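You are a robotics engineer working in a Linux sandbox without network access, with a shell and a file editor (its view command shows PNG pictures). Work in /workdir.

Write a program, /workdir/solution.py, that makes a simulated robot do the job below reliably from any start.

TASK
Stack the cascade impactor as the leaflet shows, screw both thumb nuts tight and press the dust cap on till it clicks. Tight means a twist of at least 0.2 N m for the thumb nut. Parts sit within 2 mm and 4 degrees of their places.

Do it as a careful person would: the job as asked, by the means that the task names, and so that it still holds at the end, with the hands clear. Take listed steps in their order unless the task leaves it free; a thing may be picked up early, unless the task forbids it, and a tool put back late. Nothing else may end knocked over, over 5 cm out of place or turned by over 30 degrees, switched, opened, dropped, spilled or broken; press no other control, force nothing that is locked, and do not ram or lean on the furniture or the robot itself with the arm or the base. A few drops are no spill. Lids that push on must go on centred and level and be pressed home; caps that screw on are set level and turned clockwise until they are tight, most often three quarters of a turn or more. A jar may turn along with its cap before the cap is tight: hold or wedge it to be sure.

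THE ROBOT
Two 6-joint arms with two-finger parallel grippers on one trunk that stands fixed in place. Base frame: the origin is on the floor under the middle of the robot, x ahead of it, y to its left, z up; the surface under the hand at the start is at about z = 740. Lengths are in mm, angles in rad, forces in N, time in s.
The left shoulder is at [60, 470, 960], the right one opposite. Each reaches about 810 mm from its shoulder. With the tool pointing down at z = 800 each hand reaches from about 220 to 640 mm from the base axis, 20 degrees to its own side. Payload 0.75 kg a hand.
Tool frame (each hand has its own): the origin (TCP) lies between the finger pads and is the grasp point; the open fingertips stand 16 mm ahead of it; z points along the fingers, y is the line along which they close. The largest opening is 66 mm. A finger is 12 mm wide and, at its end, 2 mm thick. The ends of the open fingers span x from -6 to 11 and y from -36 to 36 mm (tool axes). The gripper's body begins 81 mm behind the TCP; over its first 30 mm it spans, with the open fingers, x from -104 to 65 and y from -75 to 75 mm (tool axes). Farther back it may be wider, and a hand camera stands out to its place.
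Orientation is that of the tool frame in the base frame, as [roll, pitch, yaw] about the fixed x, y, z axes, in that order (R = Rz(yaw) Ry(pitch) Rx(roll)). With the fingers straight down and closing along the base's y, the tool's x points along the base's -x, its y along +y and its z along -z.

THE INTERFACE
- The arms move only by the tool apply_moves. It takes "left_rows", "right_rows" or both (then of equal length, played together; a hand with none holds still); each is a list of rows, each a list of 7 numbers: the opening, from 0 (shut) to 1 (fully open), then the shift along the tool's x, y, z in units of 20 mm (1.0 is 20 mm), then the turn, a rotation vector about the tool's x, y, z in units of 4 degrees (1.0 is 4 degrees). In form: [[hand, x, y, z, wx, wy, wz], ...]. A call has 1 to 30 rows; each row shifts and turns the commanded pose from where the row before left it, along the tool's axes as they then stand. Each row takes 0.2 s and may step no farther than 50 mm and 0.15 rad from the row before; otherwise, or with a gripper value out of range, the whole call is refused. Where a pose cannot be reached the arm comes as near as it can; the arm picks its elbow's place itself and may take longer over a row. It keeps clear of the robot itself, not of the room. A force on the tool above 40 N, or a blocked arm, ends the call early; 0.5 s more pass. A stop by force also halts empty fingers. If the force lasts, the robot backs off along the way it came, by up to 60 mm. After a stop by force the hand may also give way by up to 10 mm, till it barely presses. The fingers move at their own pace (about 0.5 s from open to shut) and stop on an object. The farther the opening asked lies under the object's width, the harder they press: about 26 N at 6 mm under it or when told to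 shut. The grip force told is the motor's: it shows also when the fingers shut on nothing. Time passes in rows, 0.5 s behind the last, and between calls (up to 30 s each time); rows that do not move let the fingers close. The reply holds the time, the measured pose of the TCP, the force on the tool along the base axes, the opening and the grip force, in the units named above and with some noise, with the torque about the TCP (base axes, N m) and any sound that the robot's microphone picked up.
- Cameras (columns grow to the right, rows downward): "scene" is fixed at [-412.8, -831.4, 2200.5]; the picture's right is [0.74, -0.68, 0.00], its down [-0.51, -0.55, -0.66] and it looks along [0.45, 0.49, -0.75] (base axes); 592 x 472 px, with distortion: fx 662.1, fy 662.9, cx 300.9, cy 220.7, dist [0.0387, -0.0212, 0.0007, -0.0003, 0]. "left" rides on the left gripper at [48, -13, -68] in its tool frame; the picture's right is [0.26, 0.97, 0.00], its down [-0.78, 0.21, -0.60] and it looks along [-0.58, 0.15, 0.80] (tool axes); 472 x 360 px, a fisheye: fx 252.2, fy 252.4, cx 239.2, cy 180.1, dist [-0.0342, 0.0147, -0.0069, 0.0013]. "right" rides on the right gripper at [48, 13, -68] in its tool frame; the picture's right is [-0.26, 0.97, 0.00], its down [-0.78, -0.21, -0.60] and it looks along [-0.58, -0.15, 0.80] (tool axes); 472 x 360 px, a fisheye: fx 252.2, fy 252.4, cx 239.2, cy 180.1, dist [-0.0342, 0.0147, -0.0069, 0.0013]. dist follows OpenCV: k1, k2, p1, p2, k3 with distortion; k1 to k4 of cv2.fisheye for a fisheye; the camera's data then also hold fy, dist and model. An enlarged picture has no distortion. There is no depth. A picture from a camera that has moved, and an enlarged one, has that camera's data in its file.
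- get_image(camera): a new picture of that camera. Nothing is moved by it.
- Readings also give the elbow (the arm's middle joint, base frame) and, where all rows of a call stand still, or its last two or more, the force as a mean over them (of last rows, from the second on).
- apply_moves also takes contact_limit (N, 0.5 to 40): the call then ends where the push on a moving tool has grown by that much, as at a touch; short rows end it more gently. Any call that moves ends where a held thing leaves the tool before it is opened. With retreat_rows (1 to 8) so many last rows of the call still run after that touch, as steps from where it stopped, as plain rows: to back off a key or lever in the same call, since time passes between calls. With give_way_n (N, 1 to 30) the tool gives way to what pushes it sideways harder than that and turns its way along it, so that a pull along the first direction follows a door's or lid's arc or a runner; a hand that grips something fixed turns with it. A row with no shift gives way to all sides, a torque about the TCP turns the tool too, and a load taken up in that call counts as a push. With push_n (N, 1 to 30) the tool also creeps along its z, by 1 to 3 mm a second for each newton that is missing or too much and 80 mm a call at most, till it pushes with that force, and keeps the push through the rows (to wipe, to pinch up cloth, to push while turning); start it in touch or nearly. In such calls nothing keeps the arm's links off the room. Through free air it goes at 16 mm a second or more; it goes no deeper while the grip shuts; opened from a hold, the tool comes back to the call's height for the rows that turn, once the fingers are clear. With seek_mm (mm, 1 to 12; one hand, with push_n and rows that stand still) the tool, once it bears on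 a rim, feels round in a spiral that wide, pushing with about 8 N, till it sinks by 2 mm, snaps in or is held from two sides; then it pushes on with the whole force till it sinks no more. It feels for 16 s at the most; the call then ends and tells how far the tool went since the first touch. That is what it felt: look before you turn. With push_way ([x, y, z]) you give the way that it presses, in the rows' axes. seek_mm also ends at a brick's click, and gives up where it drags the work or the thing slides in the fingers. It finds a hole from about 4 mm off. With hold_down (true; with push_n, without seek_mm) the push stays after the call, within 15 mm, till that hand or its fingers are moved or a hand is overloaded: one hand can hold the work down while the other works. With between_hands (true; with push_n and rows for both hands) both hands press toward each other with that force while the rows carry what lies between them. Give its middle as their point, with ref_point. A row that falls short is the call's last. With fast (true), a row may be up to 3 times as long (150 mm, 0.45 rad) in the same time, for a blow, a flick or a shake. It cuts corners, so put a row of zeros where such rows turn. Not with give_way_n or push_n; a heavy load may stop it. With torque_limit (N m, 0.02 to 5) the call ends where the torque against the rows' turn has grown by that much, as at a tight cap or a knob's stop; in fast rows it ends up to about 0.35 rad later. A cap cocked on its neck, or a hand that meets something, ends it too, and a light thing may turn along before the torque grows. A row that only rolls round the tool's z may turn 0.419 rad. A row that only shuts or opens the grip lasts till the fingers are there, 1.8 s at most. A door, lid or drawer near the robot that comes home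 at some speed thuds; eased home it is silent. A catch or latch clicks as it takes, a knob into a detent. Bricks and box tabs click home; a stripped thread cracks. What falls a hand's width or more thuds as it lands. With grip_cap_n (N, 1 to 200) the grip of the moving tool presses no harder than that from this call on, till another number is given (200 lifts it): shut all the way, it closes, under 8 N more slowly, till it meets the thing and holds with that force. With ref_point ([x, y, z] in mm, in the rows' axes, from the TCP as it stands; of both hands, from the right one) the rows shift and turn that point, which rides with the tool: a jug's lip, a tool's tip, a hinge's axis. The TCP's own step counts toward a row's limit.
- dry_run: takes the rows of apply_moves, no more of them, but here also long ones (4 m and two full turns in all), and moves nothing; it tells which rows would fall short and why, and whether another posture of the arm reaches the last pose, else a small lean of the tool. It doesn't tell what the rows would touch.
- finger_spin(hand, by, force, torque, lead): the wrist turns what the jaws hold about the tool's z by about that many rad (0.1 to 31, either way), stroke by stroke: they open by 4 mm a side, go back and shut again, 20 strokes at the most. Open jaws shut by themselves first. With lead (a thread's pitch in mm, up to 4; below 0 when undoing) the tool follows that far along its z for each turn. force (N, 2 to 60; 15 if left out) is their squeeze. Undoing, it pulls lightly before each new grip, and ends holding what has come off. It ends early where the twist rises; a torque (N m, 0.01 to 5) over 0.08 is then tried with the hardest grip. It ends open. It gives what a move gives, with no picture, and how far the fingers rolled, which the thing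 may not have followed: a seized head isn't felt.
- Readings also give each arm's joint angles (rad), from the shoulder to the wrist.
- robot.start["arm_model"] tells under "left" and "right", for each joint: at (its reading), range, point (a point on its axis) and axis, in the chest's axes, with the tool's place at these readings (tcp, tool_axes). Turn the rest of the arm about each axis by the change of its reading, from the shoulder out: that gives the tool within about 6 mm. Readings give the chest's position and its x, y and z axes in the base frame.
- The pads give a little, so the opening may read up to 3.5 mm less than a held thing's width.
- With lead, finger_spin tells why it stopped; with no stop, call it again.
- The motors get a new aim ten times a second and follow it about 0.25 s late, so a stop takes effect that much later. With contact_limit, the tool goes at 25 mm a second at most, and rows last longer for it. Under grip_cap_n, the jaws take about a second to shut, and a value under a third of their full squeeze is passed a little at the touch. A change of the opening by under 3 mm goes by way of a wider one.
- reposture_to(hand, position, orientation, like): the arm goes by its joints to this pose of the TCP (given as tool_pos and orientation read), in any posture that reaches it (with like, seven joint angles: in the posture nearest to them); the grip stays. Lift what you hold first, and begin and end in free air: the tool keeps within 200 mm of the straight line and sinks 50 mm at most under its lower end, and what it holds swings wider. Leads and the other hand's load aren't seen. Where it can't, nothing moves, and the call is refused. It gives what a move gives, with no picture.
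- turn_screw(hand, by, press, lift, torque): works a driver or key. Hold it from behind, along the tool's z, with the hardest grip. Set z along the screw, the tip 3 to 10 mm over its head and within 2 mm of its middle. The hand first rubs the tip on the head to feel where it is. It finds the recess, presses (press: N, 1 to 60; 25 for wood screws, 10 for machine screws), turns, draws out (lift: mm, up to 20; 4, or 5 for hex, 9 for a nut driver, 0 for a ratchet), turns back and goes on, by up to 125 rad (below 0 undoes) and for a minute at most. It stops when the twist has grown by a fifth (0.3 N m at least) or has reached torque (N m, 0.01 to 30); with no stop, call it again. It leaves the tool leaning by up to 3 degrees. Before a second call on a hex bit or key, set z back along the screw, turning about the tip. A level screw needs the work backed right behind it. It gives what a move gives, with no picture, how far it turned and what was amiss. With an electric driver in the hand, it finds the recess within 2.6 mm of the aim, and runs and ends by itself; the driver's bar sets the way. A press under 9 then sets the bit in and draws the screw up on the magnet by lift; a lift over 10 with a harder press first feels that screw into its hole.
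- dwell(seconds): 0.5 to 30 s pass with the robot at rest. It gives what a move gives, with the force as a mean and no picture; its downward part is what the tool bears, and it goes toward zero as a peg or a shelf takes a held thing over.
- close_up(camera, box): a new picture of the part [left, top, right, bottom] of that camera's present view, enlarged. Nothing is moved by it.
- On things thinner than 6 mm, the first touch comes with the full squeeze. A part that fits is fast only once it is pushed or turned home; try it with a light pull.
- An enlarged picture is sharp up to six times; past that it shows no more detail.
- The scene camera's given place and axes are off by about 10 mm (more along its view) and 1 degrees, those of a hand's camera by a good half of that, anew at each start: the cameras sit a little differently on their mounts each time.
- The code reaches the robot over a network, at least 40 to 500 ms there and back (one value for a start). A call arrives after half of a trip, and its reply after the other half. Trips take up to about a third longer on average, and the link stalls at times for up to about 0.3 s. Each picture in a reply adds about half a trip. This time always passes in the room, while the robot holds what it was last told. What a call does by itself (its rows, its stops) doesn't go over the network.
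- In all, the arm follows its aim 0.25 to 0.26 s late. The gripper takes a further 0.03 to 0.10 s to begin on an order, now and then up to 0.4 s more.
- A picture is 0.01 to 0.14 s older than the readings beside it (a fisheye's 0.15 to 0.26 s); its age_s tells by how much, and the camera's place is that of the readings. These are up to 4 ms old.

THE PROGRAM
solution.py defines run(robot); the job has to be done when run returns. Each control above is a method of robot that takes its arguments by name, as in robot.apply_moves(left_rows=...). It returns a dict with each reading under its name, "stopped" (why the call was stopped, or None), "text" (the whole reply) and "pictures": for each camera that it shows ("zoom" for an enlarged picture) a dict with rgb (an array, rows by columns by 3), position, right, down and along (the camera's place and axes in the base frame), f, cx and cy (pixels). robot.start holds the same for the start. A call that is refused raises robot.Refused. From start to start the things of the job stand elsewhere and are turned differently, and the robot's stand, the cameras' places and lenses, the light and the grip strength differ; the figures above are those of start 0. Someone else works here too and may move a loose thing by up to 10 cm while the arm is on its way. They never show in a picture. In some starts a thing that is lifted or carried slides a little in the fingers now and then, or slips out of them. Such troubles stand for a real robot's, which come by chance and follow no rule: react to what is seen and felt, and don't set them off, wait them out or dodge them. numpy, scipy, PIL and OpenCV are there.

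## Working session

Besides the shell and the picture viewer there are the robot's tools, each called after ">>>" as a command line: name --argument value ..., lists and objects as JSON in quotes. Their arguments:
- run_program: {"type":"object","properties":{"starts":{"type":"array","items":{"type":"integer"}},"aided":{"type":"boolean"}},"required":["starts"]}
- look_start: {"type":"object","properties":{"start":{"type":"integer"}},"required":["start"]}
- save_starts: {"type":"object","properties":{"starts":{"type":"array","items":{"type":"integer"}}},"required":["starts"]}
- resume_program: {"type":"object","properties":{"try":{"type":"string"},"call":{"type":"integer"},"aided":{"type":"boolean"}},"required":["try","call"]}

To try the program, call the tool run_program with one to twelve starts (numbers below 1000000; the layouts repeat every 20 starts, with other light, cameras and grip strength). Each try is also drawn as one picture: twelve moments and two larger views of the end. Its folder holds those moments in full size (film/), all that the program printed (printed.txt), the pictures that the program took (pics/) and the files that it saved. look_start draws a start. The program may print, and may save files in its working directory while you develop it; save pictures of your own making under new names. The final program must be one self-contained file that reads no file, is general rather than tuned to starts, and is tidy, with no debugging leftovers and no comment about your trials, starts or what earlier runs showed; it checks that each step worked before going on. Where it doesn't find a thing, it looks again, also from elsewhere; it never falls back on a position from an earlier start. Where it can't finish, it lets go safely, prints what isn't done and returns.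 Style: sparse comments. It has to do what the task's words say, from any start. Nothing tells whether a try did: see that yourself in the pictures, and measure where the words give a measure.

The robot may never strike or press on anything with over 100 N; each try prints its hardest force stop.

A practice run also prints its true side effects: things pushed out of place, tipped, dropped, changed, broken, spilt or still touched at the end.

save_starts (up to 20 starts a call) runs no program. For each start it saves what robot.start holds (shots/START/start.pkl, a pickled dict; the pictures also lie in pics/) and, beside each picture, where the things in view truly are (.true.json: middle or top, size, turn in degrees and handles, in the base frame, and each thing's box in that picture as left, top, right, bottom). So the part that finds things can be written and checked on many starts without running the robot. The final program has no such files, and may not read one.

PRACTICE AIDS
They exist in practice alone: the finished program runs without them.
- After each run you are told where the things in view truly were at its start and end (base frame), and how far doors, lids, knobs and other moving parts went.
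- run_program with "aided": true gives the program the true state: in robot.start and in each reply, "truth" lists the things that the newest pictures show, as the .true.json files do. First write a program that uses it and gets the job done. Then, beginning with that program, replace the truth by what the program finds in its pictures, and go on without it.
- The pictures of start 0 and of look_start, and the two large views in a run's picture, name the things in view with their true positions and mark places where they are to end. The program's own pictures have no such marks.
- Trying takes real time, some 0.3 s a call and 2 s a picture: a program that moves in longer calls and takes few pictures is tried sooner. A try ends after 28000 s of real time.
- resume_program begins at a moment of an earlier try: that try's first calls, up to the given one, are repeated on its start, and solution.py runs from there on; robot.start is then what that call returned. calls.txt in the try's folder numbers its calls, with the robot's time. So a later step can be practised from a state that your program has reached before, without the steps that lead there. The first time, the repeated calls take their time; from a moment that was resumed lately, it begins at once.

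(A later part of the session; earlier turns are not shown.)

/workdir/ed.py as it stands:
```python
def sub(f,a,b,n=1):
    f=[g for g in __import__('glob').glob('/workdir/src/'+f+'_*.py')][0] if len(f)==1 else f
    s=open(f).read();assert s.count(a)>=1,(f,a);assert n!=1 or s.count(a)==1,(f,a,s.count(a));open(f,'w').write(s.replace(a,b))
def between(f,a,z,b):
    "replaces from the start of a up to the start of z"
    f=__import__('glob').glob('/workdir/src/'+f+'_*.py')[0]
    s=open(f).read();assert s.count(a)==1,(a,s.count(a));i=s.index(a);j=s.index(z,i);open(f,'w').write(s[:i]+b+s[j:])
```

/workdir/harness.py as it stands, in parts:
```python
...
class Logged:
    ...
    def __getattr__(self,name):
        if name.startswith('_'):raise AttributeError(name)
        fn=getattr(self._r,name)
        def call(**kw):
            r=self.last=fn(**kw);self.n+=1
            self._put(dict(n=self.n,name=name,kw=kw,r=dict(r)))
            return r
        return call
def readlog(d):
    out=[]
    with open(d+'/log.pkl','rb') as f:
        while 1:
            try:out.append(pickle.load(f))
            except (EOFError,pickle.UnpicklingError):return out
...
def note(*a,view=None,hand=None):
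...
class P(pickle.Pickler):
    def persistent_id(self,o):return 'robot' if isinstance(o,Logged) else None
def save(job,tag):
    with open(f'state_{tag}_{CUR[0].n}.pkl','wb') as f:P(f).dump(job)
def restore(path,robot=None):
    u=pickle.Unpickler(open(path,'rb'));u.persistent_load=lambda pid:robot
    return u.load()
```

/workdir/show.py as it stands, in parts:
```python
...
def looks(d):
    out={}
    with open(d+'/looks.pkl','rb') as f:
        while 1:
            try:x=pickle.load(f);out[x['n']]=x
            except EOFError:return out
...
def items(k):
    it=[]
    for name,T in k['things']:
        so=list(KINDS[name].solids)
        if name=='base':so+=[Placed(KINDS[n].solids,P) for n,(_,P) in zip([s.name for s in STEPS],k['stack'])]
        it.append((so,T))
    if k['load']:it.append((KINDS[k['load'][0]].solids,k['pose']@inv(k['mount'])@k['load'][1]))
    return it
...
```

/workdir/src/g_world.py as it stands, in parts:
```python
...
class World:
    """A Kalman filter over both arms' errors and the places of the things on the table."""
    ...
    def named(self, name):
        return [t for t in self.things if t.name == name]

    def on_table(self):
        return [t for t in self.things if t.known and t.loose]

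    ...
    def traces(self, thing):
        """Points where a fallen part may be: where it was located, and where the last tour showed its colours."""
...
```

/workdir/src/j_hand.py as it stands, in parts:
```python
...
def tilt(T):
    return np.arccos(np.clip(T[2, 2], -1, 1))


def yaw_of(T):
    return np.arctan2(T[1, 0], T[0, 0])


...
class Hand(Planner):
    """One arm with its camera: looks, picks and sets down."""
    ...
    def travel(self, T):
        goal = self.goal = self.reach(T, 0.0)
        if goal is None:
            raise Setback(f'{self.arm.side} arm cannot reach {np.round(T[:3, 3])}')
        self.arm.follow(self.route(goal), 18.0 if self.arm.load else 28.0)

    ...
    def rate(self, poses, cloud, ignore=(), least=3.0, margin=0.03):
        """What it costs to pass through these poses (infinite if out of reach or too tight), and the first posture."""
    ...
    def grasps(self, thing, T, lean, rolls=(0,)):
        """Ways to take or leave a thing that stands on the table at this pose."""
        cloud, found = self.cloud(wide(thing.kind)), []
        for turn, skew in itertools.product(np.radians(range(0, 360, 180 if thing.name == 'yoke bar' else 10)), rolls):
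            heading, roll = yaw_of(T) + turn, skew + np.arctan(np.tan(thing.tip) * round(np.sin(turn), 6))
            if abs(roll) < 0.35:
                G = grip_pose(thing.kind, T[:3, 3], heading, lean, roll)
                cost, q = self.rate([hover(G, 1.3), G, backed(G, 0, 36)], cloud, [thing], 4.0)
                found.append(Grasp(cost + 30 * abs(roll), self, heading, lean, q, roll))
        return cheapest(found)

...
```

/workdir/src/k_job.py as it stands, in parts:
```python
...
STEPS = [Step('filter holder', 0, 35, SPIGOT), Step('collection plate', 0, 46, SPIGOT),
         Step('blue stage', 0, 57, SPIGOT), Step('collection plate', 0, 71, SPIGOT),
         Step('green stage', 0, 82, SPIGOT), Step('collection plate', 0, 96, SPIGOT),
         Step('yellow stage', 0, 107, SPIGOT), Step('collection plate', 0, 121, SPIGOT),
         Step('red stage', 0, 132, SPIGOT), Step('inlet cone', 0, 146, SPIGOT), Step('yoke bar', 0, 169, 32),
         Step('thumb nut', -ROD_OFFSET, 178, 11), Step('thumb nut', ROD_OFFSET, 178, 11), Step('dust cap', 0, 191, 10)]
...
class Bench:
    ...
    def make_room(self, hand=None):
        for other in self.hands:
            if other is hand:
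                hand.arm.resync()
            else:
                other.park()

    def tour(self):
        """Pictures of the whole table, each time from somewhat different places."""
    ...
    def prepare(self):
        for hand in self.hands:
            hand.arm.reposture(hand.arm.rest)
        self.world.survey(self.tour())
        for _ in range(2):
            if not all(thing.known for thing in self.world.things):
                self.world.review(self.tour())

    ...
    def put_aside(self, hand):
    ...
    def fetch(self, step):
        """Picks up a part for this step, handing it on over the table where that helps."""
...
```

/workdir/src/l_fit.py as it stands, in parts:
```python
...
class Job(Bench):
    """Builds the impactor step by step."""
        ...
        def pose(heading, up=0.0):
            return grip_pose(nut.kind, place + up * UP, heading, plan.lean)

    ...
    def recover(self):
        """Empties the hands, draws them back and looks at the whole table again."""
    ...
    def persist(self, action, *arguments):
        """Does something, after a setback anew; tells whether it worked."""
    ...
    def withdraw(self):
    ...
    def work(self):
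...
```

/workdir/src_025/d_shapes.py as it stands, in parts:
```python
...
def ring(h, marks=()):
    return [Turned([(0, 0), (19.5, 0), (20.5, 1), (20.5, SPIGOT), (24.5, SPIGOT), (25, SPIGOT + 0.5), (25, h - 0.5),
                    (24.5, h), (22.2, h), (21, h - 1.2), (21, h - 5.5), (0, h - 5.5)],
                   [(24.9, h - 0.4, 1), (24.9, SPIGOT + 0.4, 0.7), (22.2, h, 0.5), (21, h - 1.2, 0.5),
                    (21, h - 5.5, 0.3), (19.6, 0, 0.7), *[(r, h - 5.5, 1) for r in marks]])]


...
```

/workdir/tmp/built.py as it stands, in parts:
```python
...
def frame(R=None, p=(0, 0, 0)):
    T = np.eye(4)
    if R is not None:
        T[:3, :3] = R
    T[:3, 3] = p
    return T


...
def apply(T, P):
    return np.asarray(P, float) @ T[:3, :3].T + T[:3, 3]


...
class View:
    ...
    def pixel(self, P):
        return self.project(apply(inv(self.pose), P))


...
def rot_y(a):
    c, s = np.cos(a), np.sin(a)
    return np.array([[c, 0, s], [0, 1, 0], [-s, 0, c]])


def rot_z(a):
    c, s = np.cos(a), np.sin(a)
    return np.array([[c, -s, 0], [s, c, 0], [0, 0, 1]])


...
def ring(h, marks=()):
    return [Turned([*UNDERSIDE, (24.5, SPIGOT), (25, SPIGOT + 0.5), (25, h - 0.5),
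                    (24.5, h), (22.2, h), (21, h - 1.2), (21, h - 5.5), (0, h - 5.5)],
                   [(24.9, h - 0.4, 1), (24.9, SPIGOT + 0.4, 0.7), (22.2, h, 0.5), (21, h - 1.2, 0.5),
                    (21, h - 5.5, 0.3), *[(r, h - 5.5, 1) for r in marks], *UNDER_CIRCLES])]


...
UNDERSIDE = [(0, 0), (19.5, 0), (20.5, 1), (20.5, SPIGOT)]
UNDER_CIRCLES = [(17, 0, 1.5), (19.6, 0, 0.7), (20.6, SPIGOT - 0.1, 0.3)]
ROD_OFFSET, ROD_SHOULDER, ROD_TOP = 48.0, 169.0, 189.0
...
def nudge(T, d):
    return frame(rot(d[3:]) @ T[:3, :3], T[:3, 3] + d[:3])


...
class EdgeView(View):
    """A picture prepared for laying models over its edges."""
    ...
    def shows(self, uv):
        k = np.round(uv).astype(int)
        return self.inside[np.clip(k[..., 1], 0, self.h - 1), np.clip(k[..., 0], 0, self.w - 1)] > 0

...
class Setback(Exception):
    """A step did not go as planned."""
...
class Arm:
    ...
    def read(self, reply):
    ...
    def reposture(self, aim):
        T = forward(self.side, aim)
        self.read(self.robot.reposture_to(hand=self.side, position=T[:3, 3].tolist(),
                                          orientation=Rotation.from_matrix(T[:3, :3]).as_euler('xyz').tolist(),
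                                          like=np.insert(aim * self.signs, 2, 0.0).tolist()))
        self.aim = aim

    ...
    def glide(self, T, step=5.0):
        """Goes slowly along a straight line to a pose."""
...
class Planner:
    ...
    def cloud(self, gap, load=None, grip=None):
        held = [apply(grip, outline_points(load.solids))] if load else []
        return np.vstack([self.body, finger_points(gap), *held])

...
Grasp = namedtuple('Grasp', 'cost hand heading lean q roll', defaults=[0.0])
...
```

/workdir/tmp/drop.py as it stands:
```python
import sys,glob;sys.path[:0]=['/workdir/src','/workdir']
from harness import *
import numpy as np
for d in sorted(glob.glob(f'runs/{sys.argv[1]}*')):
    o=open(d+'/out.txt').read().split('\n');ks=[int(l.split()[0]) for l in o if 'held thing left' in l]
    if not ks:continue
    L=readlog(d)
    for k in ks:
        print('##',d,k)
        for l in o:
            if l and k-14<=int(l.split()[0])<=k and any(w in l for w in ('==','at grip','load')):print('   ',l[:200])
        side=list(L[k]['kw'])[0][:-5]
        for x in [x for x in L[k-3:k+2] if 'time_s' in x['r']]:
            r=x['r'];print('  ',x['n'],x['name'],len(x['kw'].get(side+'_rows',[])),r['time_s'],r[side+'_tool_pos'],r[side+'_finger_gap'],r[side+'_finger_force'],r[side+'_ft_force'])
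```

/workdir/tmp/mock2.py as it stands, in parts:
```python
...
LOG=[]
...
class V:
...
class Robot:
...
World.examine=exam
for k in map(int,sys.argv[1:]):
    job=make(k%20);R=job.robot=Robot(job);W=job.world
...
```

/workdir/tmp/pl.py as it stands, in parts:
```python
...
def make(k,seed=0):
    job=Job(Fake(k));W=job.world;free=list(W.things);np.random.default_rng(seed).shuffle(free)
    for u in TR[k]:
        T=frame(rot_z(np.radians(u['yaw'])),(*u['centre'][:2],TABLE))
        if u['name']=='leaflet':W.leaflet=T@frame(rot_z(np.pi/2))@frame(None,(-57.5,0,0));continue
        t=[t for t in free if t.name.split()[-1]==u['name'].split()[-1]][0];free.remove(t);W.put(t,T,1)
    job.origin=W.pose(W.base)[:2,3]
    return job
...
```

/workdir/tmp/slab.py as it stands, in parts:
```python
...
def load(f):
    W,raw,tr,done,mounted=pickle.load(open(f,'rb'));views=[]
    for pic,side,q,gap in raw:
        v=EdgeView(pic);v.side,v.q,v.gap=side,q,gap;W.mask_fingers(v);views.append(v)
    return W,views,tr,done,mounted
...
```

```bash
cd /workdir; python - <<'EOF'
import sys,pickle;sys.path[:0]=['/workdir/src','/workdir']
from e_fit import *
from show import looks,readlog
np.set_printoptions(precision=1,suppress=True,linewidth=200)
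a,b=(pickle.load(open(f'/workdir/tmp/held_{s}.pkl','rb')) for s in('src_025','src'))
for d in sorted({k[0] for k in a}):
    K=looks(d);L=readlog(d)
    for k in a:
        if k[0]==d and a[k][0]=='inlet cone':
            x=K[k[1]];tr=[t for t in L[k[1]]['r']['truth'] if 'cone' in t['name']]
            if not tr:continue
            tr=tr[0];o=[]
            for z in(a,b):
                T=x['pose']@inv(x['mount'])@z[k][2];o+=[apply(T,(0,0,27.5))-tr['centre'],round(np.degrees(np.arccos(T[2,2]))-tr['tilt'],1)]
            print(d[-2:],k[1],tr['tilt'],*o)
EOF
```

```text
11 364 1 [ 7.  -0.   0.6] -0.1 [ 7.  -0.1  0.1] 0.7
11 367 0 [ 6.7 -1.4  1.4] 0.9 [ 5.8 -1.7  1.2] 0.8
11 369 1 [ 6.7 -1.2  1.4] 0.0 [ 6.7 -1.3  1.3] 0.3
13 312 0 [ 5.1 -0.2  0.1] 0.9 [ 5.  -0.2 -0.1] 1.3
13 315 1 [ 4.7 -0.1  1. ] -0.7 [ 4.7 -0.1  1. ] -0.7
13 317 1 [4.5 0.1 0.4] -0.3 [4.5 0.1 0.5] -0.3
14 374 1 [3.9 3.8 0.6] 0.0 [3.7 3.6 0.5] 0.3
14 377 1 [6.4 2.  1. ] 0.2 [6.5 2.  1.1] -0.2
14 379 1 [5.6 2.8 1.2] -0.4 [5.7 2.9 1.2] -0.5
16 472 1 [-6.6  0.   0.3] 0.4 [-6.6 -0.   0.1] 0.8
16 475 1 [-4.4 -0.6  1.2] -0.7 [-4.5 -0.1  1.1] -0.6
16 477 0 [-4.8 -0.6  0.8] 0.3 [-4.8 -0.7  0.8] 0.3
23 412 0 [ 5.4  1.4 -0.4] 1.2 [ 5.4  1.3 -0.5] 1.4
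23 414 1 [6.  1.2 0.4] -0.7 [5.5 1.2 0.2] -0.3
23 416 1 [5.5 1.3 0.4] -0.5 [5.5 1.3 0.4] -0.4
28 270 0 [-1.4  3.  -0.1] 0.5 [-1.8  2.7 -0.2] 1.1
28 272 0 [0.4 1.3 1.2] 0.9 [0.1 1.2 1.1] 1.3
28 274 1 [1.  2.4 0.8] -0.3 [1.  2.5 0.7] -0.7
29 313 0 [-3.1  0.9  0.8] 0.5 [-3.1  0.9  0.5] 1.4
29 315 0 [-6.1  0.2  1.5] 0.4 [-6.2  0.2  1.4] 0.7
29 317 1 [-5.4  1.   1.5] -0.7 [-5.5  1.   1.5] -0.7
32 261 0 [-4.9  0.   0.7] 0.4 [-4.9  0.   0.7] 0.4
32 263 0 [-4.9 -0.2  1.6] 0.5 [-4.9 -0.2  1.6] 0.5
32 279 0 [-4.6  1.6  0.7] 1.4 [-5.3  2.9  0.2] 1.9
32 281 1 [-4.2  0.2  0.5] 0.0 [-4.2  0.2  0.5] 0.1
32 283 2 [-4.3 -0.3  0.8] -1.5 [-4.3 -0.1  0.9] -1.6
37 320 1 [ 0.2 -2.2 -0.3] 0.6 [ 0.5 -2.2 -0.7] 1.5
37 322 1 [-0.6 -2.9  0.4] -0.4 [-0.6 -2.9  0. ] -0.6
37 324 0 [-0.5 -3.   0.8] 0.5 [-0.5 -3.   0.8] 0.7
```

```bash
cd /workdir; python - <<'EOF'
from ed import *
sub('d',"UNDER_CIRCLES = [(17, 0, 1.5), (19.6, 0, 0.7), (20.6","UNDER_CIRCLES = [(17, 0, 1.5), (20.6")
sub('d',"(21, h - 5.5, 0.3), *[(r","(21, h - 5.5, 0.3), (19.6, 0, 0.7), *[(r")
EOF
python tmp/drop.py 025 | cut -c1-200 | head -70; python - <<'EOF'
import sys;sys.path[:0]=['/workdir/src','/workdir']
from harness import *
L=readlog('/workdir/runs/025_start11')
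for x in L:
    if 'truth' in x['r'] and x['n']>30:
        print(x['name'],x['r'].keys());print(x['r']['truth'][:2]);break
print([ (x['name'],len(x['r'].get('truth',[]))) for x in L[30:50]])
EOF
```

```text
## runs/025_start11 227
    215 load [0.42, 0.63, 0.49] [ 1.2  0.1  1.2 -0.   0.   0. ] 54.0
    217 == yellow stage left [10.8  2.3  4.4] [ 0.  14.  57.   0.  17.8]
    223 at grip [ 0.2 -0.3  0.6 -4.3  2.   2.1]
    226 load [0.59, 0.58, 0.49] [-0.1  0.3 -0.8 -0.2 -0.1  0.2] 48.5
   224 apply_moves 2 507.5 [574.3, 231.9, 767.5] 48.5 17.9 [0.8, -0.3, 0.5]
   225 apply_moves 10 510.2 [572.4, 234.4, 800.8] 48.5 18.1 [-0.2, 0.9, -0.6]
   227 apply_moves 30 516.5 [531.4, 235.1, 861.4] 40.0 0.1 [-2.9, 2.0, 2.1]
   228 apply_moves 2 517.5 [531.8, 234.8, 861.6] 40.0 0.0 [-3.9, 1.2, 1.9]
## runs/025_start14 74
    64 == filter holder right [6.8 1.  4.6] [-30.   34.8  57.    0.    0.5]
    70 at grip [0.7 0.2 0.5 1.5 0.5 3.3]
    73 load [0.58, 0.58, 0.56] [-0.8  0.  -0.9 -0.1 -0.7  0.2] 48.8
   71 apply_moves 2 198.7 [555.0, -495.0, 769.2] 48.8 28.6 [1.0, 1.1, 0.2]
   72 apply_moves 10 201.6 [552.7, -496.7, 802.5] 48.8 28.4 [-1.7, -0.4, -1.3]
   74 apply_moves 30 205.8 [525.2, -404.9, 806.7] 40.0 0.2 [-2.8, -1.6, 2.1]
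   75 apply_moves 0 207.1 [525.6, -404.7, 806.8] 40.0 0.3 [-2.9, -0.9, 1.9]
## runs/025_start14 397
    385 load [0.77, 0.77, 0.77] [-0.2  0.9  0.9 -0.   0.6  0. ] 54.0
    387 == yoke bar left [3.3 0.1 2.7] [270.8 -55.5  12.    0.    0.2]
    395 at grip [ 0.5  0.2  0.4 -0.  -1.4 -4.4]
   394 apply_moves 5 990.6 [295.3, -80.0, 760.0] 42.0 0.0 [3.0, -7.3, -0.4]
   395 apply_moves 5 992.5 [295.9, -80.1, 761.5] 42.0 0.1 [0.3, -1.0, -0.5]
   396 apply_moves 2 994.1 [296.1, -80.6, 761.6] 25.5 30.9 [1.6, -3.5, 0.5]
   397 apply_moves 10 996.9 [296.2, -79.3, 795.2] 16.0 0.0 [-1.8, 2.0, 0.5]
   398 apply_moves 2 998.2 [296.3, -79.4, 795.2] 16.0 0.1 [-1.3, 2.1, 0.2]
## runs/025_start16 114
    102 == blue stage left [2.3 0.7 0.5] [ -60.  -130.    45.     0.     2.7]
    110 at grip [-0.4 -0.2 -0.4 -3.6 -0.4  0.4]
    113 load [0.73, 0.73, 0.7] [-0.1  0.1 -0.   0.2 -0.1 -0.2] 49.0
   111 apply_moves 2 243.7 [603.2, 298.2, 759.7] 49.0 25.3 [1.9, -0.8, 0.7]
   112 apply_moves 10 246.3 [603.0, 297.8, 794.6] 49.0 24.9 [3.3, 0.1, -1.5]
   114 apply_moves 24 250.8 [391.0, 177.2, 808.0] 40.0 0.1 [-2.5, 1.5, 0.9]
   115 apply_moves 2 251.8 [391.2, 177.1, 808.2] 40.0 0.0 [-2.7, 0.7, -0.6]
## runs/025_start16 163
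    150 == blue stage left [1.  0.1 0.2] [-70.  -90.    0.    0.    0.2]
    159 at grip [-0.8  0.3 -0.   2.7  3.   1.9]
    162 load [0.23, 0.28, 0.34] [ -0.7  -6.2  -4.7   0.1 -24.1   0. ] 40.0
   160 apply_moves 2 362.3 [472.4, 208.9, 761.9] 48.5 23.6 [-2.3, 0.2, 0.0]
   161 apply_moves 10 364.9 [472.9, 209.0, 797.2] 40.0 0.0 [1.7, -1.6, -0.6]
   163 apply_moves 21 366.3 [473.4, 208.7, 797.2] 40.0 0.0 [1.9, -2.3, 0.6]
   164 apply_moves 2 367.3 [473.3, 208.8, 797.2] 40.0 0.1 [2.2, -1.6, -0.8]
## runs/025_start37 89
    76 load [0.51, 0.51, 0.51] [ 0.3 -0.2 -0.3  0.2  0.2 -0.3] 54.1
    80 == blue stage left [6.2 1.2 3.8] [20.  -2.6 57.   0.   2. ]
    87 at grip [ 0.3 -0.1  0.3 -3.9 -1.  -1.3]
   86 apply_moves 5 183.9 [613.8, 242.1, 763.7] 66.0 0.1 [3.9, -3.0, -3.0]
   87 apply_moves 5 185.5 [614.0, 242.2, 764.7] 66.0 0.0 [4.1, -1.9, -1.6]
   88 apply_moves 2 186.6 [614.0, 242.6, 765.1] 48.5 22.2 [3.0, -1.5, 0.1]
   89 apply_moves 10 189.2 [613.4, 242.9, 801.9] 40.0 0.2 [-2.4, 1.0, 0.0]
   90 apply_moves 2 190.2 [613.5, 242.9, 802.0] 40.0 0.0 [-0.5, 0.6, -0.3]
apply_moves dict_keys(['stopped', 'text', 'time_s', 'left_tool_pos', 'left_orientation', 'left_ft_force', 'left_ft_torque', 'left_finger_gap', 'left_finger_force', 'left_joint angles', 'left_elbow', 'right_tool_pos', 'right_orientation', 'right_ft_force', 'right_ft_torque', 'right_finger_gap', 'right_finger_force', 'right_joint angles', 'right_elbow', "right joints allow a turn about the tool's z of", 'chest position', 'chest axes', 'truth', 'pictures'])
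[{'name': 'impactor base', 'centre': [393.0, -24.0, 834.0], 'size': [140.0, 90.0, 189.0], 'yaw': -71.0, 'tilt': 0, 'foot_top_z': [740.0, 929.0]}, {'name': 'filter holder', 'centre': [420.0, -346.0, 748.0], 'size': [50.0, 50.0, 16.0], 'yaw': 27.0, 'tilt': 0, 'foot_top_z': [740.0, 756.0]}]
[('apply_moves', 16), ('apply_moves', 16), ('get_image', 16), ('apply_moves', 16), ('get_image', 15), ('apply_moves', 15), ('apply_moves', 15), ('apply_moves', 15), ('apply_moves', 15), ('get_image', 16), ('apply_moves', 16), ('get_image', 16), ('apply_moves', 16), ('get_image', 16), ('apply_moves', 16), ('apply_moves', 16), ('apply_moves', 16), ('apply_moves', 16), ('apply_moves', 16), ('apply_moves', 16)]
```

```bash
cd /workdir; df -h . | tail -1; du -sh runs; python - <<'EOF'
s=open('harness.py').read()
s=s.replace("""    def persistent_id(self,o):return 'robot' if isinstance(o,Logged) else None
""","""    def persistent_id(self,o):return 'robot' if isinstance(o,Logged) else None
    def reducer_override(self,o):
        n=type(o).__name__
        if n=='Plan':return int,()
        if n=='EdgeView':return mkview,(dict(rgb=o.rgb,f=o.f[0],fy=o.f[1],cx=o.c[0],cy=o.c[1],dist=o.dist,right=[1,0,0],down=[0,1,0],along=[0,0,1],position=[0,0,0]),),{k:v for k,v in vars(o).items() if k not in('rgb','smooth','grain','inside')}
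        return NotImplemented
def mkview(pic):
    import e_fit
    return e_fit.EdgeView(pic)
""")
open('harness.py','w').write(s)
EOF
cp tmp/full.py tmp/full_025.py
cat > tmp/full.py <<'EOF'
import sys,os,traceback;sys.path[:0]=['/workdir/src','/workdir']
from harness import *
import l_fit
from l_fit import *
class Faulty(Logged):
    fuse=fake=job=None
    def apply_moves(s,**kw):
        (key,rows),=kw.items();arm=s.job.hands[key[0]=='r'].arm;call=Logged.__getattr__(s,'apply_moves')
        if arm.load and s.fuse is not None:
            if s.fuse<len(rows):
                k,s.fuse,old=s.fuse,None,rows[0][0]
                rows=[list(r) for r in rows[:k+3]]
                for r in rows[k:]:r[0]=min(1,(arm.load.kind.width+5)/66)
                call(**{key:rows});r=dict(call(**{key:[[old]+[0.]*6]*2}));r['stopped']='injected drop'
                note('DROP',arm.load.name,arm.pose[:3,3]);return r
            s.fuse-=len(rows)
        r=call(**kw)
        if s.job.mounted and s.fake is not None:
            s.fake-=1
            if s.fake<0:s.fake=None;raise Setback('injected setback')
        return r
def watch(robot,job):
    ex=World.examine
    def examine(s,views,thing,point):
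        save((job,views,thing,point),'ex');t0=time.process_time();ok=ex(s,views,thing,point)
        c=apply(s.pose(thing)@thing.lie,(0,0,KINDS[thing.name].height/2))
        tr=min([t for t in robot.last.get('truth',[]) if t['name'].split()[-1]==thing.name.split()[-1]],key=lambda t:np.linalg.norm(c-t['centre']),default=None)
        note('TRUE',tr and (tr['name'],tr['tilt'],tr['centre'],tr['foot_top_z'][0]-740),'thought',ok,round(np.degrees(thing.tip)),c,round(float(thing.floor),1),'views',len(views),'cpu',round(time.process_time()-t0))
        return ok
    World.examine=examine
def drops(robot,job,g):
    job.prepare();W=job.world
    def trial(step,again):
        put=job.fetch(step);hand,arm=put.hand,put.hand.arm
        if not again:return job.put_aside(hand)
        T=arm.pose;cloud=hand.cloud(arm.gap,arm.load,arm.grip)
        for k in range(200):
            o=W.on_table()[g.integers(len(W.on_table()))]
            p=W.pose(o)[:3,3]+np.r_[g.normal(size=2)*30,g.uniform(50,130 if step.level<150 else 210)]
            G=frame(rot(g.normal(size=3)*.2)@T[:3,:3],p)
            if np.linalg.norm((p-T[:3,3])[:2])<120+k and 290<p[0]<600 and abs(p[1])<400 and hand.rate([G,G],cloud,least=15)[0]<3:break
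        else:G=T
        hand.travel(G);robot.fuse=0
        with suppress(Setback):arm.glide(nudge(arm.pose,np.r_[g.normal(size=2)*4,5,0,0,0]))
        hand.goal=None;job.recover()
    for k in [11,13,*g.choice([0,1,2,3,4,6,8],2,replace=False),g.choice([9,10])]:
        job.done=int(k)
        for again in (1,1,0):
            note('TRIAL',STEPS[k].name,again,robot.last.get('time_s'))
            if not job.persist(trial,STEPS[k],again):break
    job.withdraw()
def troubled(robot,job,g):
    close=Hand.close_on;count={}
    def close_on(s,thing,T):
        close(s,thing,T);n=count[job.done]=count.get(job.done,0)+1
        robot.fuse=int(g.integers(5,75)) if n<3 and g.random()<(.35 if job.done>7 else .08) else None
        robot.fake=int(g.integers(0,60 if 'nut' in thing.name else 10 if 'cap' in thing.name else 3)) if n<3 and g.random()<(.3 if job.done>9 else .05) else None
    Hand.close_on=close_on
    if job.persist(job.prepare):job.work()
    print('done',job.done)
def run(robot):
    k=int(os.getcwd().split('start')[-1])
    if not 2000<=k<4000:return l_fit.run(Logged(robot))
    robot=Faulty(robot);job=robot.job=Job(robot);watch(robot,job);l_fit.TRIES=3 if k<3000 else 6
    (drops if k<3000 else troubled)(robot,job,np.random.default_rng(k))
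EOF
cp tmp/full.py solution.py; ls tmp/ex*.py tmp/rv*.py tmp/tours | head -40; cat tmp/rv2.py
```

```text
/dev/vda        252G   11G   71G  14% /
8.9G	runs
tmp/ex.py
tmp/ex2.py
tmp/ex3.py
tmp/ex4.py
tmp/exp1.py
tmp/rv.py
tmp/rv2.py

tmp/tours:
024_start10_0.pkl
024_start10_283.pkl
024_start11_0.pkl
024_start11_362.pkl
024_start11_457.pkl
024_start11_493.pkl
024_start11_528.pkl
024_start13_0.pkl
024_start13_292.pkl
024_start13_533.pkl
024_start13_588.pkl
024_start13_619.pkl
024_start14_0.pkl
024_start14_31.pkl
024_start14_601.pkl
024_start14_638.pkl
024_start14_675.pkl
024_start15_0.pkl
024_start16_0.pkl
024_start18_0.pkl
024_start19_0.pkl
024_start19_32.pkl
024_start19_527.pkl
024_start19_844.pkl
024_start2_0.pkl
024_start3_0.pkl
024_start3_767.pkl
024_start5_0.pkl
024_start7_0.pkl
024_start7_519.pkl
024_start7_578.pkl
import sys;sys.path.insert(0,'/workdir/tmp')
from slab import *
import g_world;N=[];g_world.note=lambda *a,**k:N.append(a)
def report(W,tr,things):
    o=[]
    for t in things:
        if not t.known:o.append(t.name[:5]+' UNKNOWN');continue
        c=[u for u in tr if u['name'].split()[-1]==t.name.split()[-1]];u=min(c,key=lambda u:np.linalg.norm(W.x[t.slot][:2]-u['centre'][:2]))
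        o.append(f"{t.name[:5]} {np.linalg.norm(W.x[t.slot][:2]-u['centre'][:2]):.0f}"+(f"/{(np.degrees(W.x[t.slot][2])-u['yaw']+90)%180-90:.1f}" if t is W.base else f"/t{np.degrees(t.tip):.0f}"*bool(t.tip)))
    return o
if __name__=='__main__':
  for f in sorted(glob.glob('tmp/tours/*.pkl'))[int(sys.argv[1])::2]:
    W,views,tr,done,m=load(f);t0=time.time();cnt=[]
    if f.endswith('_0.pkl'):
        mo=W.mount;W=World();W.mount=mo
    c0=World.candidates
    def cand(s,v,p,t,*a):
        r=c0(s,v,p,t,*a);cnt.extend([round(float(x.match),2) for x in r]*(t is s.base));return r
    W.candidates=cand.__get__(W)
    if f.endswith('_0.pkl'):W.survey(views);o=[x.split()[-1] for x in report(W,tr,W.things)]
    else:
        r=W.review(views);o=report(W,tr,[t for t in W.things if t.loose and (t.doubtful or t is W.base)]),[(x[0][:5],x[2]) for x in N[-1][1]],m
    print(f[10:-4],done,o,cnt,round(time.time()-t0),flush=True)
```

```bash
cd /workdir; cat > tmp/smoke.py <<'EOF'
import sys,time;sys.path[:0]=['/workdir/src','/workdir']
from harness import *
from l_fit import *
np.set_printoptions(precision=1,suppress=True,linewidth=200)
L=readlog('runs/025_start11')
class R:
    start=L[0]['r'];Refused=KeyError;n=0
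    def __getattr__(s,name):
        def call(**k):
            s.n+=1;assert L[s.n]['name']==name,(s.n,name);return L[s.n]['r']
        return call
job=Job(R());tour=job.tour;V=[]
job.tour=lambda:V.append(tour()) or V[-1]
job.prepare();W=job.world
for t in W.things:
    if t is W.base:continue
    t0=time.time();p=W.pose(t)[:3,3];t.known=False;tr=W.traces(t)
    vs=sorted(V[0],key=lambda v:np.linalg.norm(v.pose[:3,3]-p)+1e3*(not v.shows(v.pixel(p))))[:4]
    import g_world;g_world.note=lambda *a:None
    ok=W.examine(vs,t,p+15*UP)
    print(t.name,[round(np.linalg.norm((x-p)[:2])) for x in tr],ok,np.degrees(t.tip),t.floor,W.pose(t)[:3,3]-p,round(time.time()-t0,1),flush=True)
    t.lay(0.);W.put(t,frame(W.pose(t)[:3,:3],p),2)
import io;b=io.BytesIO();P(b).dump((W,vs));print(len(b.getvalue()));x=pickle.loads(b.getvalue());print(x[1][0].pose,x[1][0].side)
EOF
export OMP_NUM_THREADS=1; python tmp/smoke.py &
python - <<'EOF'
s=open('/workdir/tmp/mock.py').read();i=s.index('for k in map(int')
open('/workdir/tmp/mock2.py','w').write(s[:i]+'''
Hand.between_fingers=lambda s,t,e:e
sd=Hand.release
def rel(s):
    s.arm.load.true=s.arm.pose@s.arm.grip;sd(s)
Hand.release=rel
def look(s,*f):
    s.view=V();s.arm.robot.pics+=1;return not any(t.doubtful for t in f)
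Hand.look=look
def exam(s,v,t,p):
    T=t.true;a=tilt(T);a=a if getattr(t,'keep',0) else 2.0 if 'cone' in t.name and a>.8 else np.pi/2*round(a/(np.pi/2));t.keep=0
    t.lay(a);s.put(t,frame(rot_z(np.arctan2(T[1,2],T[0,2])),apply(T,t.waist)),2);t.doubtful=False;LOG.append(('v',len(v)));return True
World.examine=exam;World.traces=lambda s,t:[apply(t.true,t.waist)*[1,1,0]+755*UP]
for k in map(int,sys.argv[1:]):
    job=make(k%20);R=job.robot=Robot(job);W=job.world;g=np.random.default_rng(k)
    for h in job.hands:h.arm.robot=R;h.arm.reposture(h.arm.rest)
    for n,tip in ((11,180),(11,47),(2,90),(13,180),(13,90),(1,165),(9,115),(4,16),(10,12)):
        step=STEPS[n];thing=W.named(step.name)[0];t0=time.time();LOG.clear();x=W.x.copy()
        thing.true=W.pose(thing)@frame(rot_z(g.uniform(0,6)*(n!=10))@rot_y(np.radians(tip)));thing.keep=thing.doubtful=True
        try:job.put_aside(job.fetch(step).hand)
        except Setback as e:print('SETBACK',e,W.x[thing.slot].round());[setattr(h.arm,'load',None) for h in job.hands]
        thing.lay(0.);thing.loose,thing.doubtful=True,False;job.make_room();W.x=x
        print(k,step.name,tip,'cpu',round(time.time()-t0),[a[1] for a in LOG if a[0]=='v'],[(a[2][0],round(a[3][0]),a[4][:4].round().astype(int).tolist()) for a in LOG if a[0]=='=='],flush=True)
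''')
EOF
python tmp/mock2.py 0 5 8; wait
```

```text
0 thumb nut 180 cpu 5 [4, 4, 4] [('r', 3, [114, 270, -37, 0]), ('r', 2, [270, 60, -37, 0]), ('r', 7, [317, 32, 45, 0])]
0 thumb nut 47 cpu 5 [4, 4, 4] [('r', 3, [-112, 0, 8, 0]), ('r', 2, [0, 260, 53, 0]), ('r', 7, [317, 32, 45, 0])]
0 blue stage 90 cpu 3 [4, 4, 4] [('r', 0, [21, 0, -15, 0]), ('r', 2, [0, 130, 53, 0]), ('r', 5, [260, 2, 57, 0])]
red stage [3, 339, 497] True 9.839721455676921 -0.0 [0.3 0.1 0. ] 5.5
0 dust cap 180 cpu 6 [4, 4, 4] [('r', 3, [86, 270, -37, 0]), ('r', 2, [90, 120, 53, 0]), ('r', 5, [331, 32, 35, 0])]
blue stage [9, 26, 37] True 13.109251928871885 -0.0 [-0.1 -0.3  0. ] 5.1
0 dust cap 90 cpu 6 [4, 4, 4] [('r', 3, [180, 270, -14, 0]), ('r', 2, [90, 120, 53, 0]), ('r', 5, [331, 32, 35, 0])]
yellow stage [6, 30, 204] True 0.0 -0.0 [-0.6 -0.6  0. ] 5.4
filter holder [15, 21, 33] True 0.0 -0.0 [ 0.2 -0.2  0. ] 5.8
0 collection plate 165 cpu 8 [4, 4, 4] [('l', 7, [284, 270, -23, -5]), ('l', 3, [270, 60, -37, 0]), ('r', 4, [292, 2, 57, 0])]
green stage [3, 33, 38] True 14.420251550470494 -0.0 [-0.8  1.1  0. ] 5.1
0 inlet cone 115 cpu 4 [4, 4] [('l', 2, [26, 220, -37, 0]), ('l', 3, [390, 2, 47, 0])]
0 green stage 16 cpu 7 [4, 4] [('l', 1, [344, 30, -30, 0]), ('l', 5, [61, 2, 52, 0])]
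yoke bar [3, 75, 72] True 0.0 0.0 [ 0.4 -0.3  0. ] 8.0
dust cap [3, 859, 836] True 0.0 0.0 [0.4 0.4 0. ] 3.8
0 yoke bar 12 cpu 9 [4, 4] [('r', 1, [143, 180, -4, 0]), ('r', 1, [234, 315, 0, 0]), ('l', 6, [315, -88, 35, 0])]
inlet cone [4, 551, 439] True 0.0 0.0 [-0.9  0.1  0. ] 5.3
5 thumb nut 180 cpu 6 [4, 4, 4] [('r', 3, [125, 270, -37, 0]), ('r', 2, [90, 130, 53, 0]), ('r', 6, [343, 41, 35, 0])]
collection plate [3, 103, 113] True 0.0 0.0 [-0.1 -0.3  0. ] 6.7
5 thumb nut 47 cpu 5 [4, 4] [('r', 2, [-94, 320, 32, 0]), ('r', 6, [344, 41, 35, 0])]
collection plate [2, 200, 203] True 7.2976889070435575 -0.0 [ 0.8 -0.5  0. ] 6.9
5 blue stage 90 cpu 4 [4, 4, 4] [('r', 2, [-135, 0, 8, 0]), ('r', 2, [180, 40, -37, 0]), ('r', 5, [277, -9, 52, 0])]
collection plate [4, 167, 155] True 168.2320863199618 0.0 [-0.2 -0.5  0. ] 5.8
5 dust cap 180 cpu 5 [4, 4, 4] [('r', 2, [-6, 90, 53, 0]), ('r', 2, [90, 120, 53, 0]), ('r', 5, [323, 31, 35, 0])]
5 dust cap 90 cpu 4 [4, 4] [('r', 2, [115, 110, 53, 0]), ('r', 5, [325, 31, 35, 0])]
collection plate [3, 221, 224] True 180.0 6.137625691381913 [-1.   0.4  0. ] 6.0
thumb nut [3, 518, 537] True 0.0 0.0 [ 0.1 -0.1  0. ] 4.8
5 collection plate 165 cpu 8 [4, 4, 4, 4] [('l', 2, [-179, 0, 8, 0]), ('l', 3, [320, 45, 53, 0]), ('l', 2, [225, 320, -37, 0]), ('r', 3, [324, -9, 57, 0])]
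thumb nut [2, 562, 575] True 0.0 -0.0 [-0.1  0.1  0. ] 4.4
3709279
[[  -0.8    0.5    0.3  389.4]
 [   0.6    0.7    0.3 -343.2]
 [  -0.1    0.4   -0.9 1079.3]
 [   0.     0.     0.     1. ]] right
5 inlet cone 115 cpu 8 [4, 4, 4] [('l', 3, [-143, 45, -15, 0]), ('l', 4, [45, 40, 53, 0]), ('l', 3, [370, -9, 52, 0])]
5 green stage 16 cpu 5 [4, 4] [('l', 0, [23, 40, -30, 0]), ('l', 4, [77, -9, 57, 0])]
5 yoke bar 12 cpu 4 [4, 4] [('l', 1, [27, 0, -3, 0]), ('r', 5, [116, 81, 45, 0])]
8 thumb nut 180 cpu 20 [4, 4, 4] [('r', 5, [-60, 270, -37, 0]), ('r', 2, [90, 290, 53, 0]), ('r', 1, [420, 361, 0, 0])]
8 thumb nut 47 cpu 19 [4, 4, 4] [('r', 7, [217, 180, 9, 11]), ('r', 3, [0, 290, 53, 0]), ('r', 1, [357, 361, 0, 0])]
8 blue stage 90 cpu 4 [4, 4] [('r', 2, [87, 300, -37, 0]), ('r', 4, [323, 11, 52, 0])]
8 dust cap 180 cpu 6 [4, 4, 4] [('r', 3, [315, 45, 53, 0]), ('r', 2, [45, 120, 53, 0]), ('r', 2, [296, 391, 12, 0])]
8 dust cap 90 cpu 5 [4, 4] [('r', 2, [273, 30, -37, 0]), ('r', 2, [300, 391, 12, 0])]
8 collection plate 165 cpu 11 [4, 4, 4] [('l', 2, [-75, 90, 38, 0]), ('l', 3, [270, 10, -37, 0]), ('l', 4, [432, 11, 57, 0])]
SETBACK no way to stand the inlet cone up [486. 201.   1.]
8 inlet cone 115 cpu 1 [4] []
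8 green stage 16 cpu 5 [4, 4] [('l', 0, [28, 10, -21, 0]), ('l', 4, [76, 11, 57, 0])]
8 yoke bar 12 cpu 5 [4, 4] [('l', 1, [-106, 180, -3, 0]), ('r', 2, [138, 101, 24, 0])]
```

```bash
cd /workdir; python - <<'EOF'
from ed import *
sub('j',"""            heading, roll = yaw_of(T) + turn, skew + np.arctan(np.tan(thing.tip) * round(np.sin(turn), 6))
""","""            across = np.sin(turn) - np.clip(np.sin(turn), -0.35, 0.35)
            heading, roll = yaw_of(T) + turn, skew + np.arctan(np.tan(thing.tip) * across)
""")
sub('j',"""                found.append(Grasp(cost + 30 * abs(roll), self,""","""                cost += 30 * abs(roll) + 10 * abs(np.sin(turn) * np.sin(thing.tip))
                found.append(Grasp(cost, self,""")
EOF
export OMP_NUM_THREADS=1; python tmp/mock2.py 8 | cut -c1-200 & python tmp/mock2.py 13 | cut -c1-200; wait; python build.py
```

```text
13 thumb nut 180 cpu 12 [4, 4, 4] [('r', 5, [105, 270, -37, 0]), ('r', 4, [100, 120, 53, 0]), ('l', 4, [307, -20, 35, 0])]
13 thumb nut 47 cpu 9 [4, 4] [('r', 3, [32, 300, 32, 0]), ('l', 4, [-56, -20, 35, 0])]
13 blue stage 90 cpu 8 [4, 4, 4] [('r', 6, [263, 45, 8, 0]), ('r', 5, [55, 270, -37, 0]), ('r', 4, [304, 0, 57, 0])]
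13 dust cap 180 cpu 6 [4, 4, 4] [('r', 6, [163, 235, -37, 0]), ('r', 2, [55, 180, 53, 0]), ('r', 4, [290, 40, 24, 0])]
13 dust cap 90 cpu 5 [4, 4] [('r', 2, [130, 10, -37, 0]), ('r', 4, [297, 40, 24, 0])]
13 collection plate 165 cpu 6 [4, 4, 4] [('l', 4, [-109, 0, 38, 0]), ('l', 2, [0, 220, 53, 0]), ('l', 4, [26, 0, 52, 0])]
13 inlet cone 115 cpu 5 [4, 4] [('l', 4, [292, 100, -37, 0]), ('l', 7, [-10, 0, 47, 0])]
13 green stage 16 cpu 5 [4, 4] [('l', 1, [24, 0, -21, 0]), ('l', 4, [90, 0, 57, 0])]
13 yoke bar 12 cpu 4 [4, 4] [('r', 1, [121, 180, -4, 0]), ('l', 2, [225, -90, 24, 0])]
8 thumb nut 180 cpu 20 [4, 4, 4] [('r', 5, [-60, 270, -37, 0]), ('r', 2, [90, 290, 53, 0]), ('r', 1, [420, 361, 0, 0])]
8 thumb nut 47 cpu 19 [4, 4, 4] [('r', 3, [217, 180, 9, 0]), ('r', 3, [0, 290, 53, 0]), ('r', 1, [357, 361, 0, 0])]
8 blue stage 90 cpu 4 [4, 4] [('r', 2, [87, 300, -37, 0]), ('r', 4, [323, 11, 52, 0])]
8 dust cap 180 cpu 7 [4, 4, 4] [('r', 6, [315, 350, 53, 0]), ('r', 3, [-10, 120, 53, 0]), ('r', 2, [305, 391, 12, 0])]
8 dust cap 90 cpu 5 [4, 4] [('r', 2, [273, 30, -37, 0]), ('r', 2, [300, 391, 12, 0])]
8 collection plate 165 cpu 11 [4, 4, 4] [('l', 2, [-75, 90, 38, 0]), ('l', 3, [270, 10, -37, 0]), ('l', 4, [432, 11, 57, 0])]
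8 inlet cone 115 cpu 6 [4, 4, 4] [('l', 4, [412, 90, 30, 0]), ('l', 2, [270, 80, -37, 0]), ('l', 3, [60, 11, 47, 0])]
8 green stage 16 cpu 5 [4, 4] [('l', 0, [28, 10, -21, 0]), ('l', 4, [76, 11, 57, 0])]
8 yoke bar 12 cpu 5 [4, 4] [('l', 1, [-106, 180, -3, 0]), ('r', 2, [138, 101, 24, 0])]
unused: []
2128 lines; long: [806, 1636]
```

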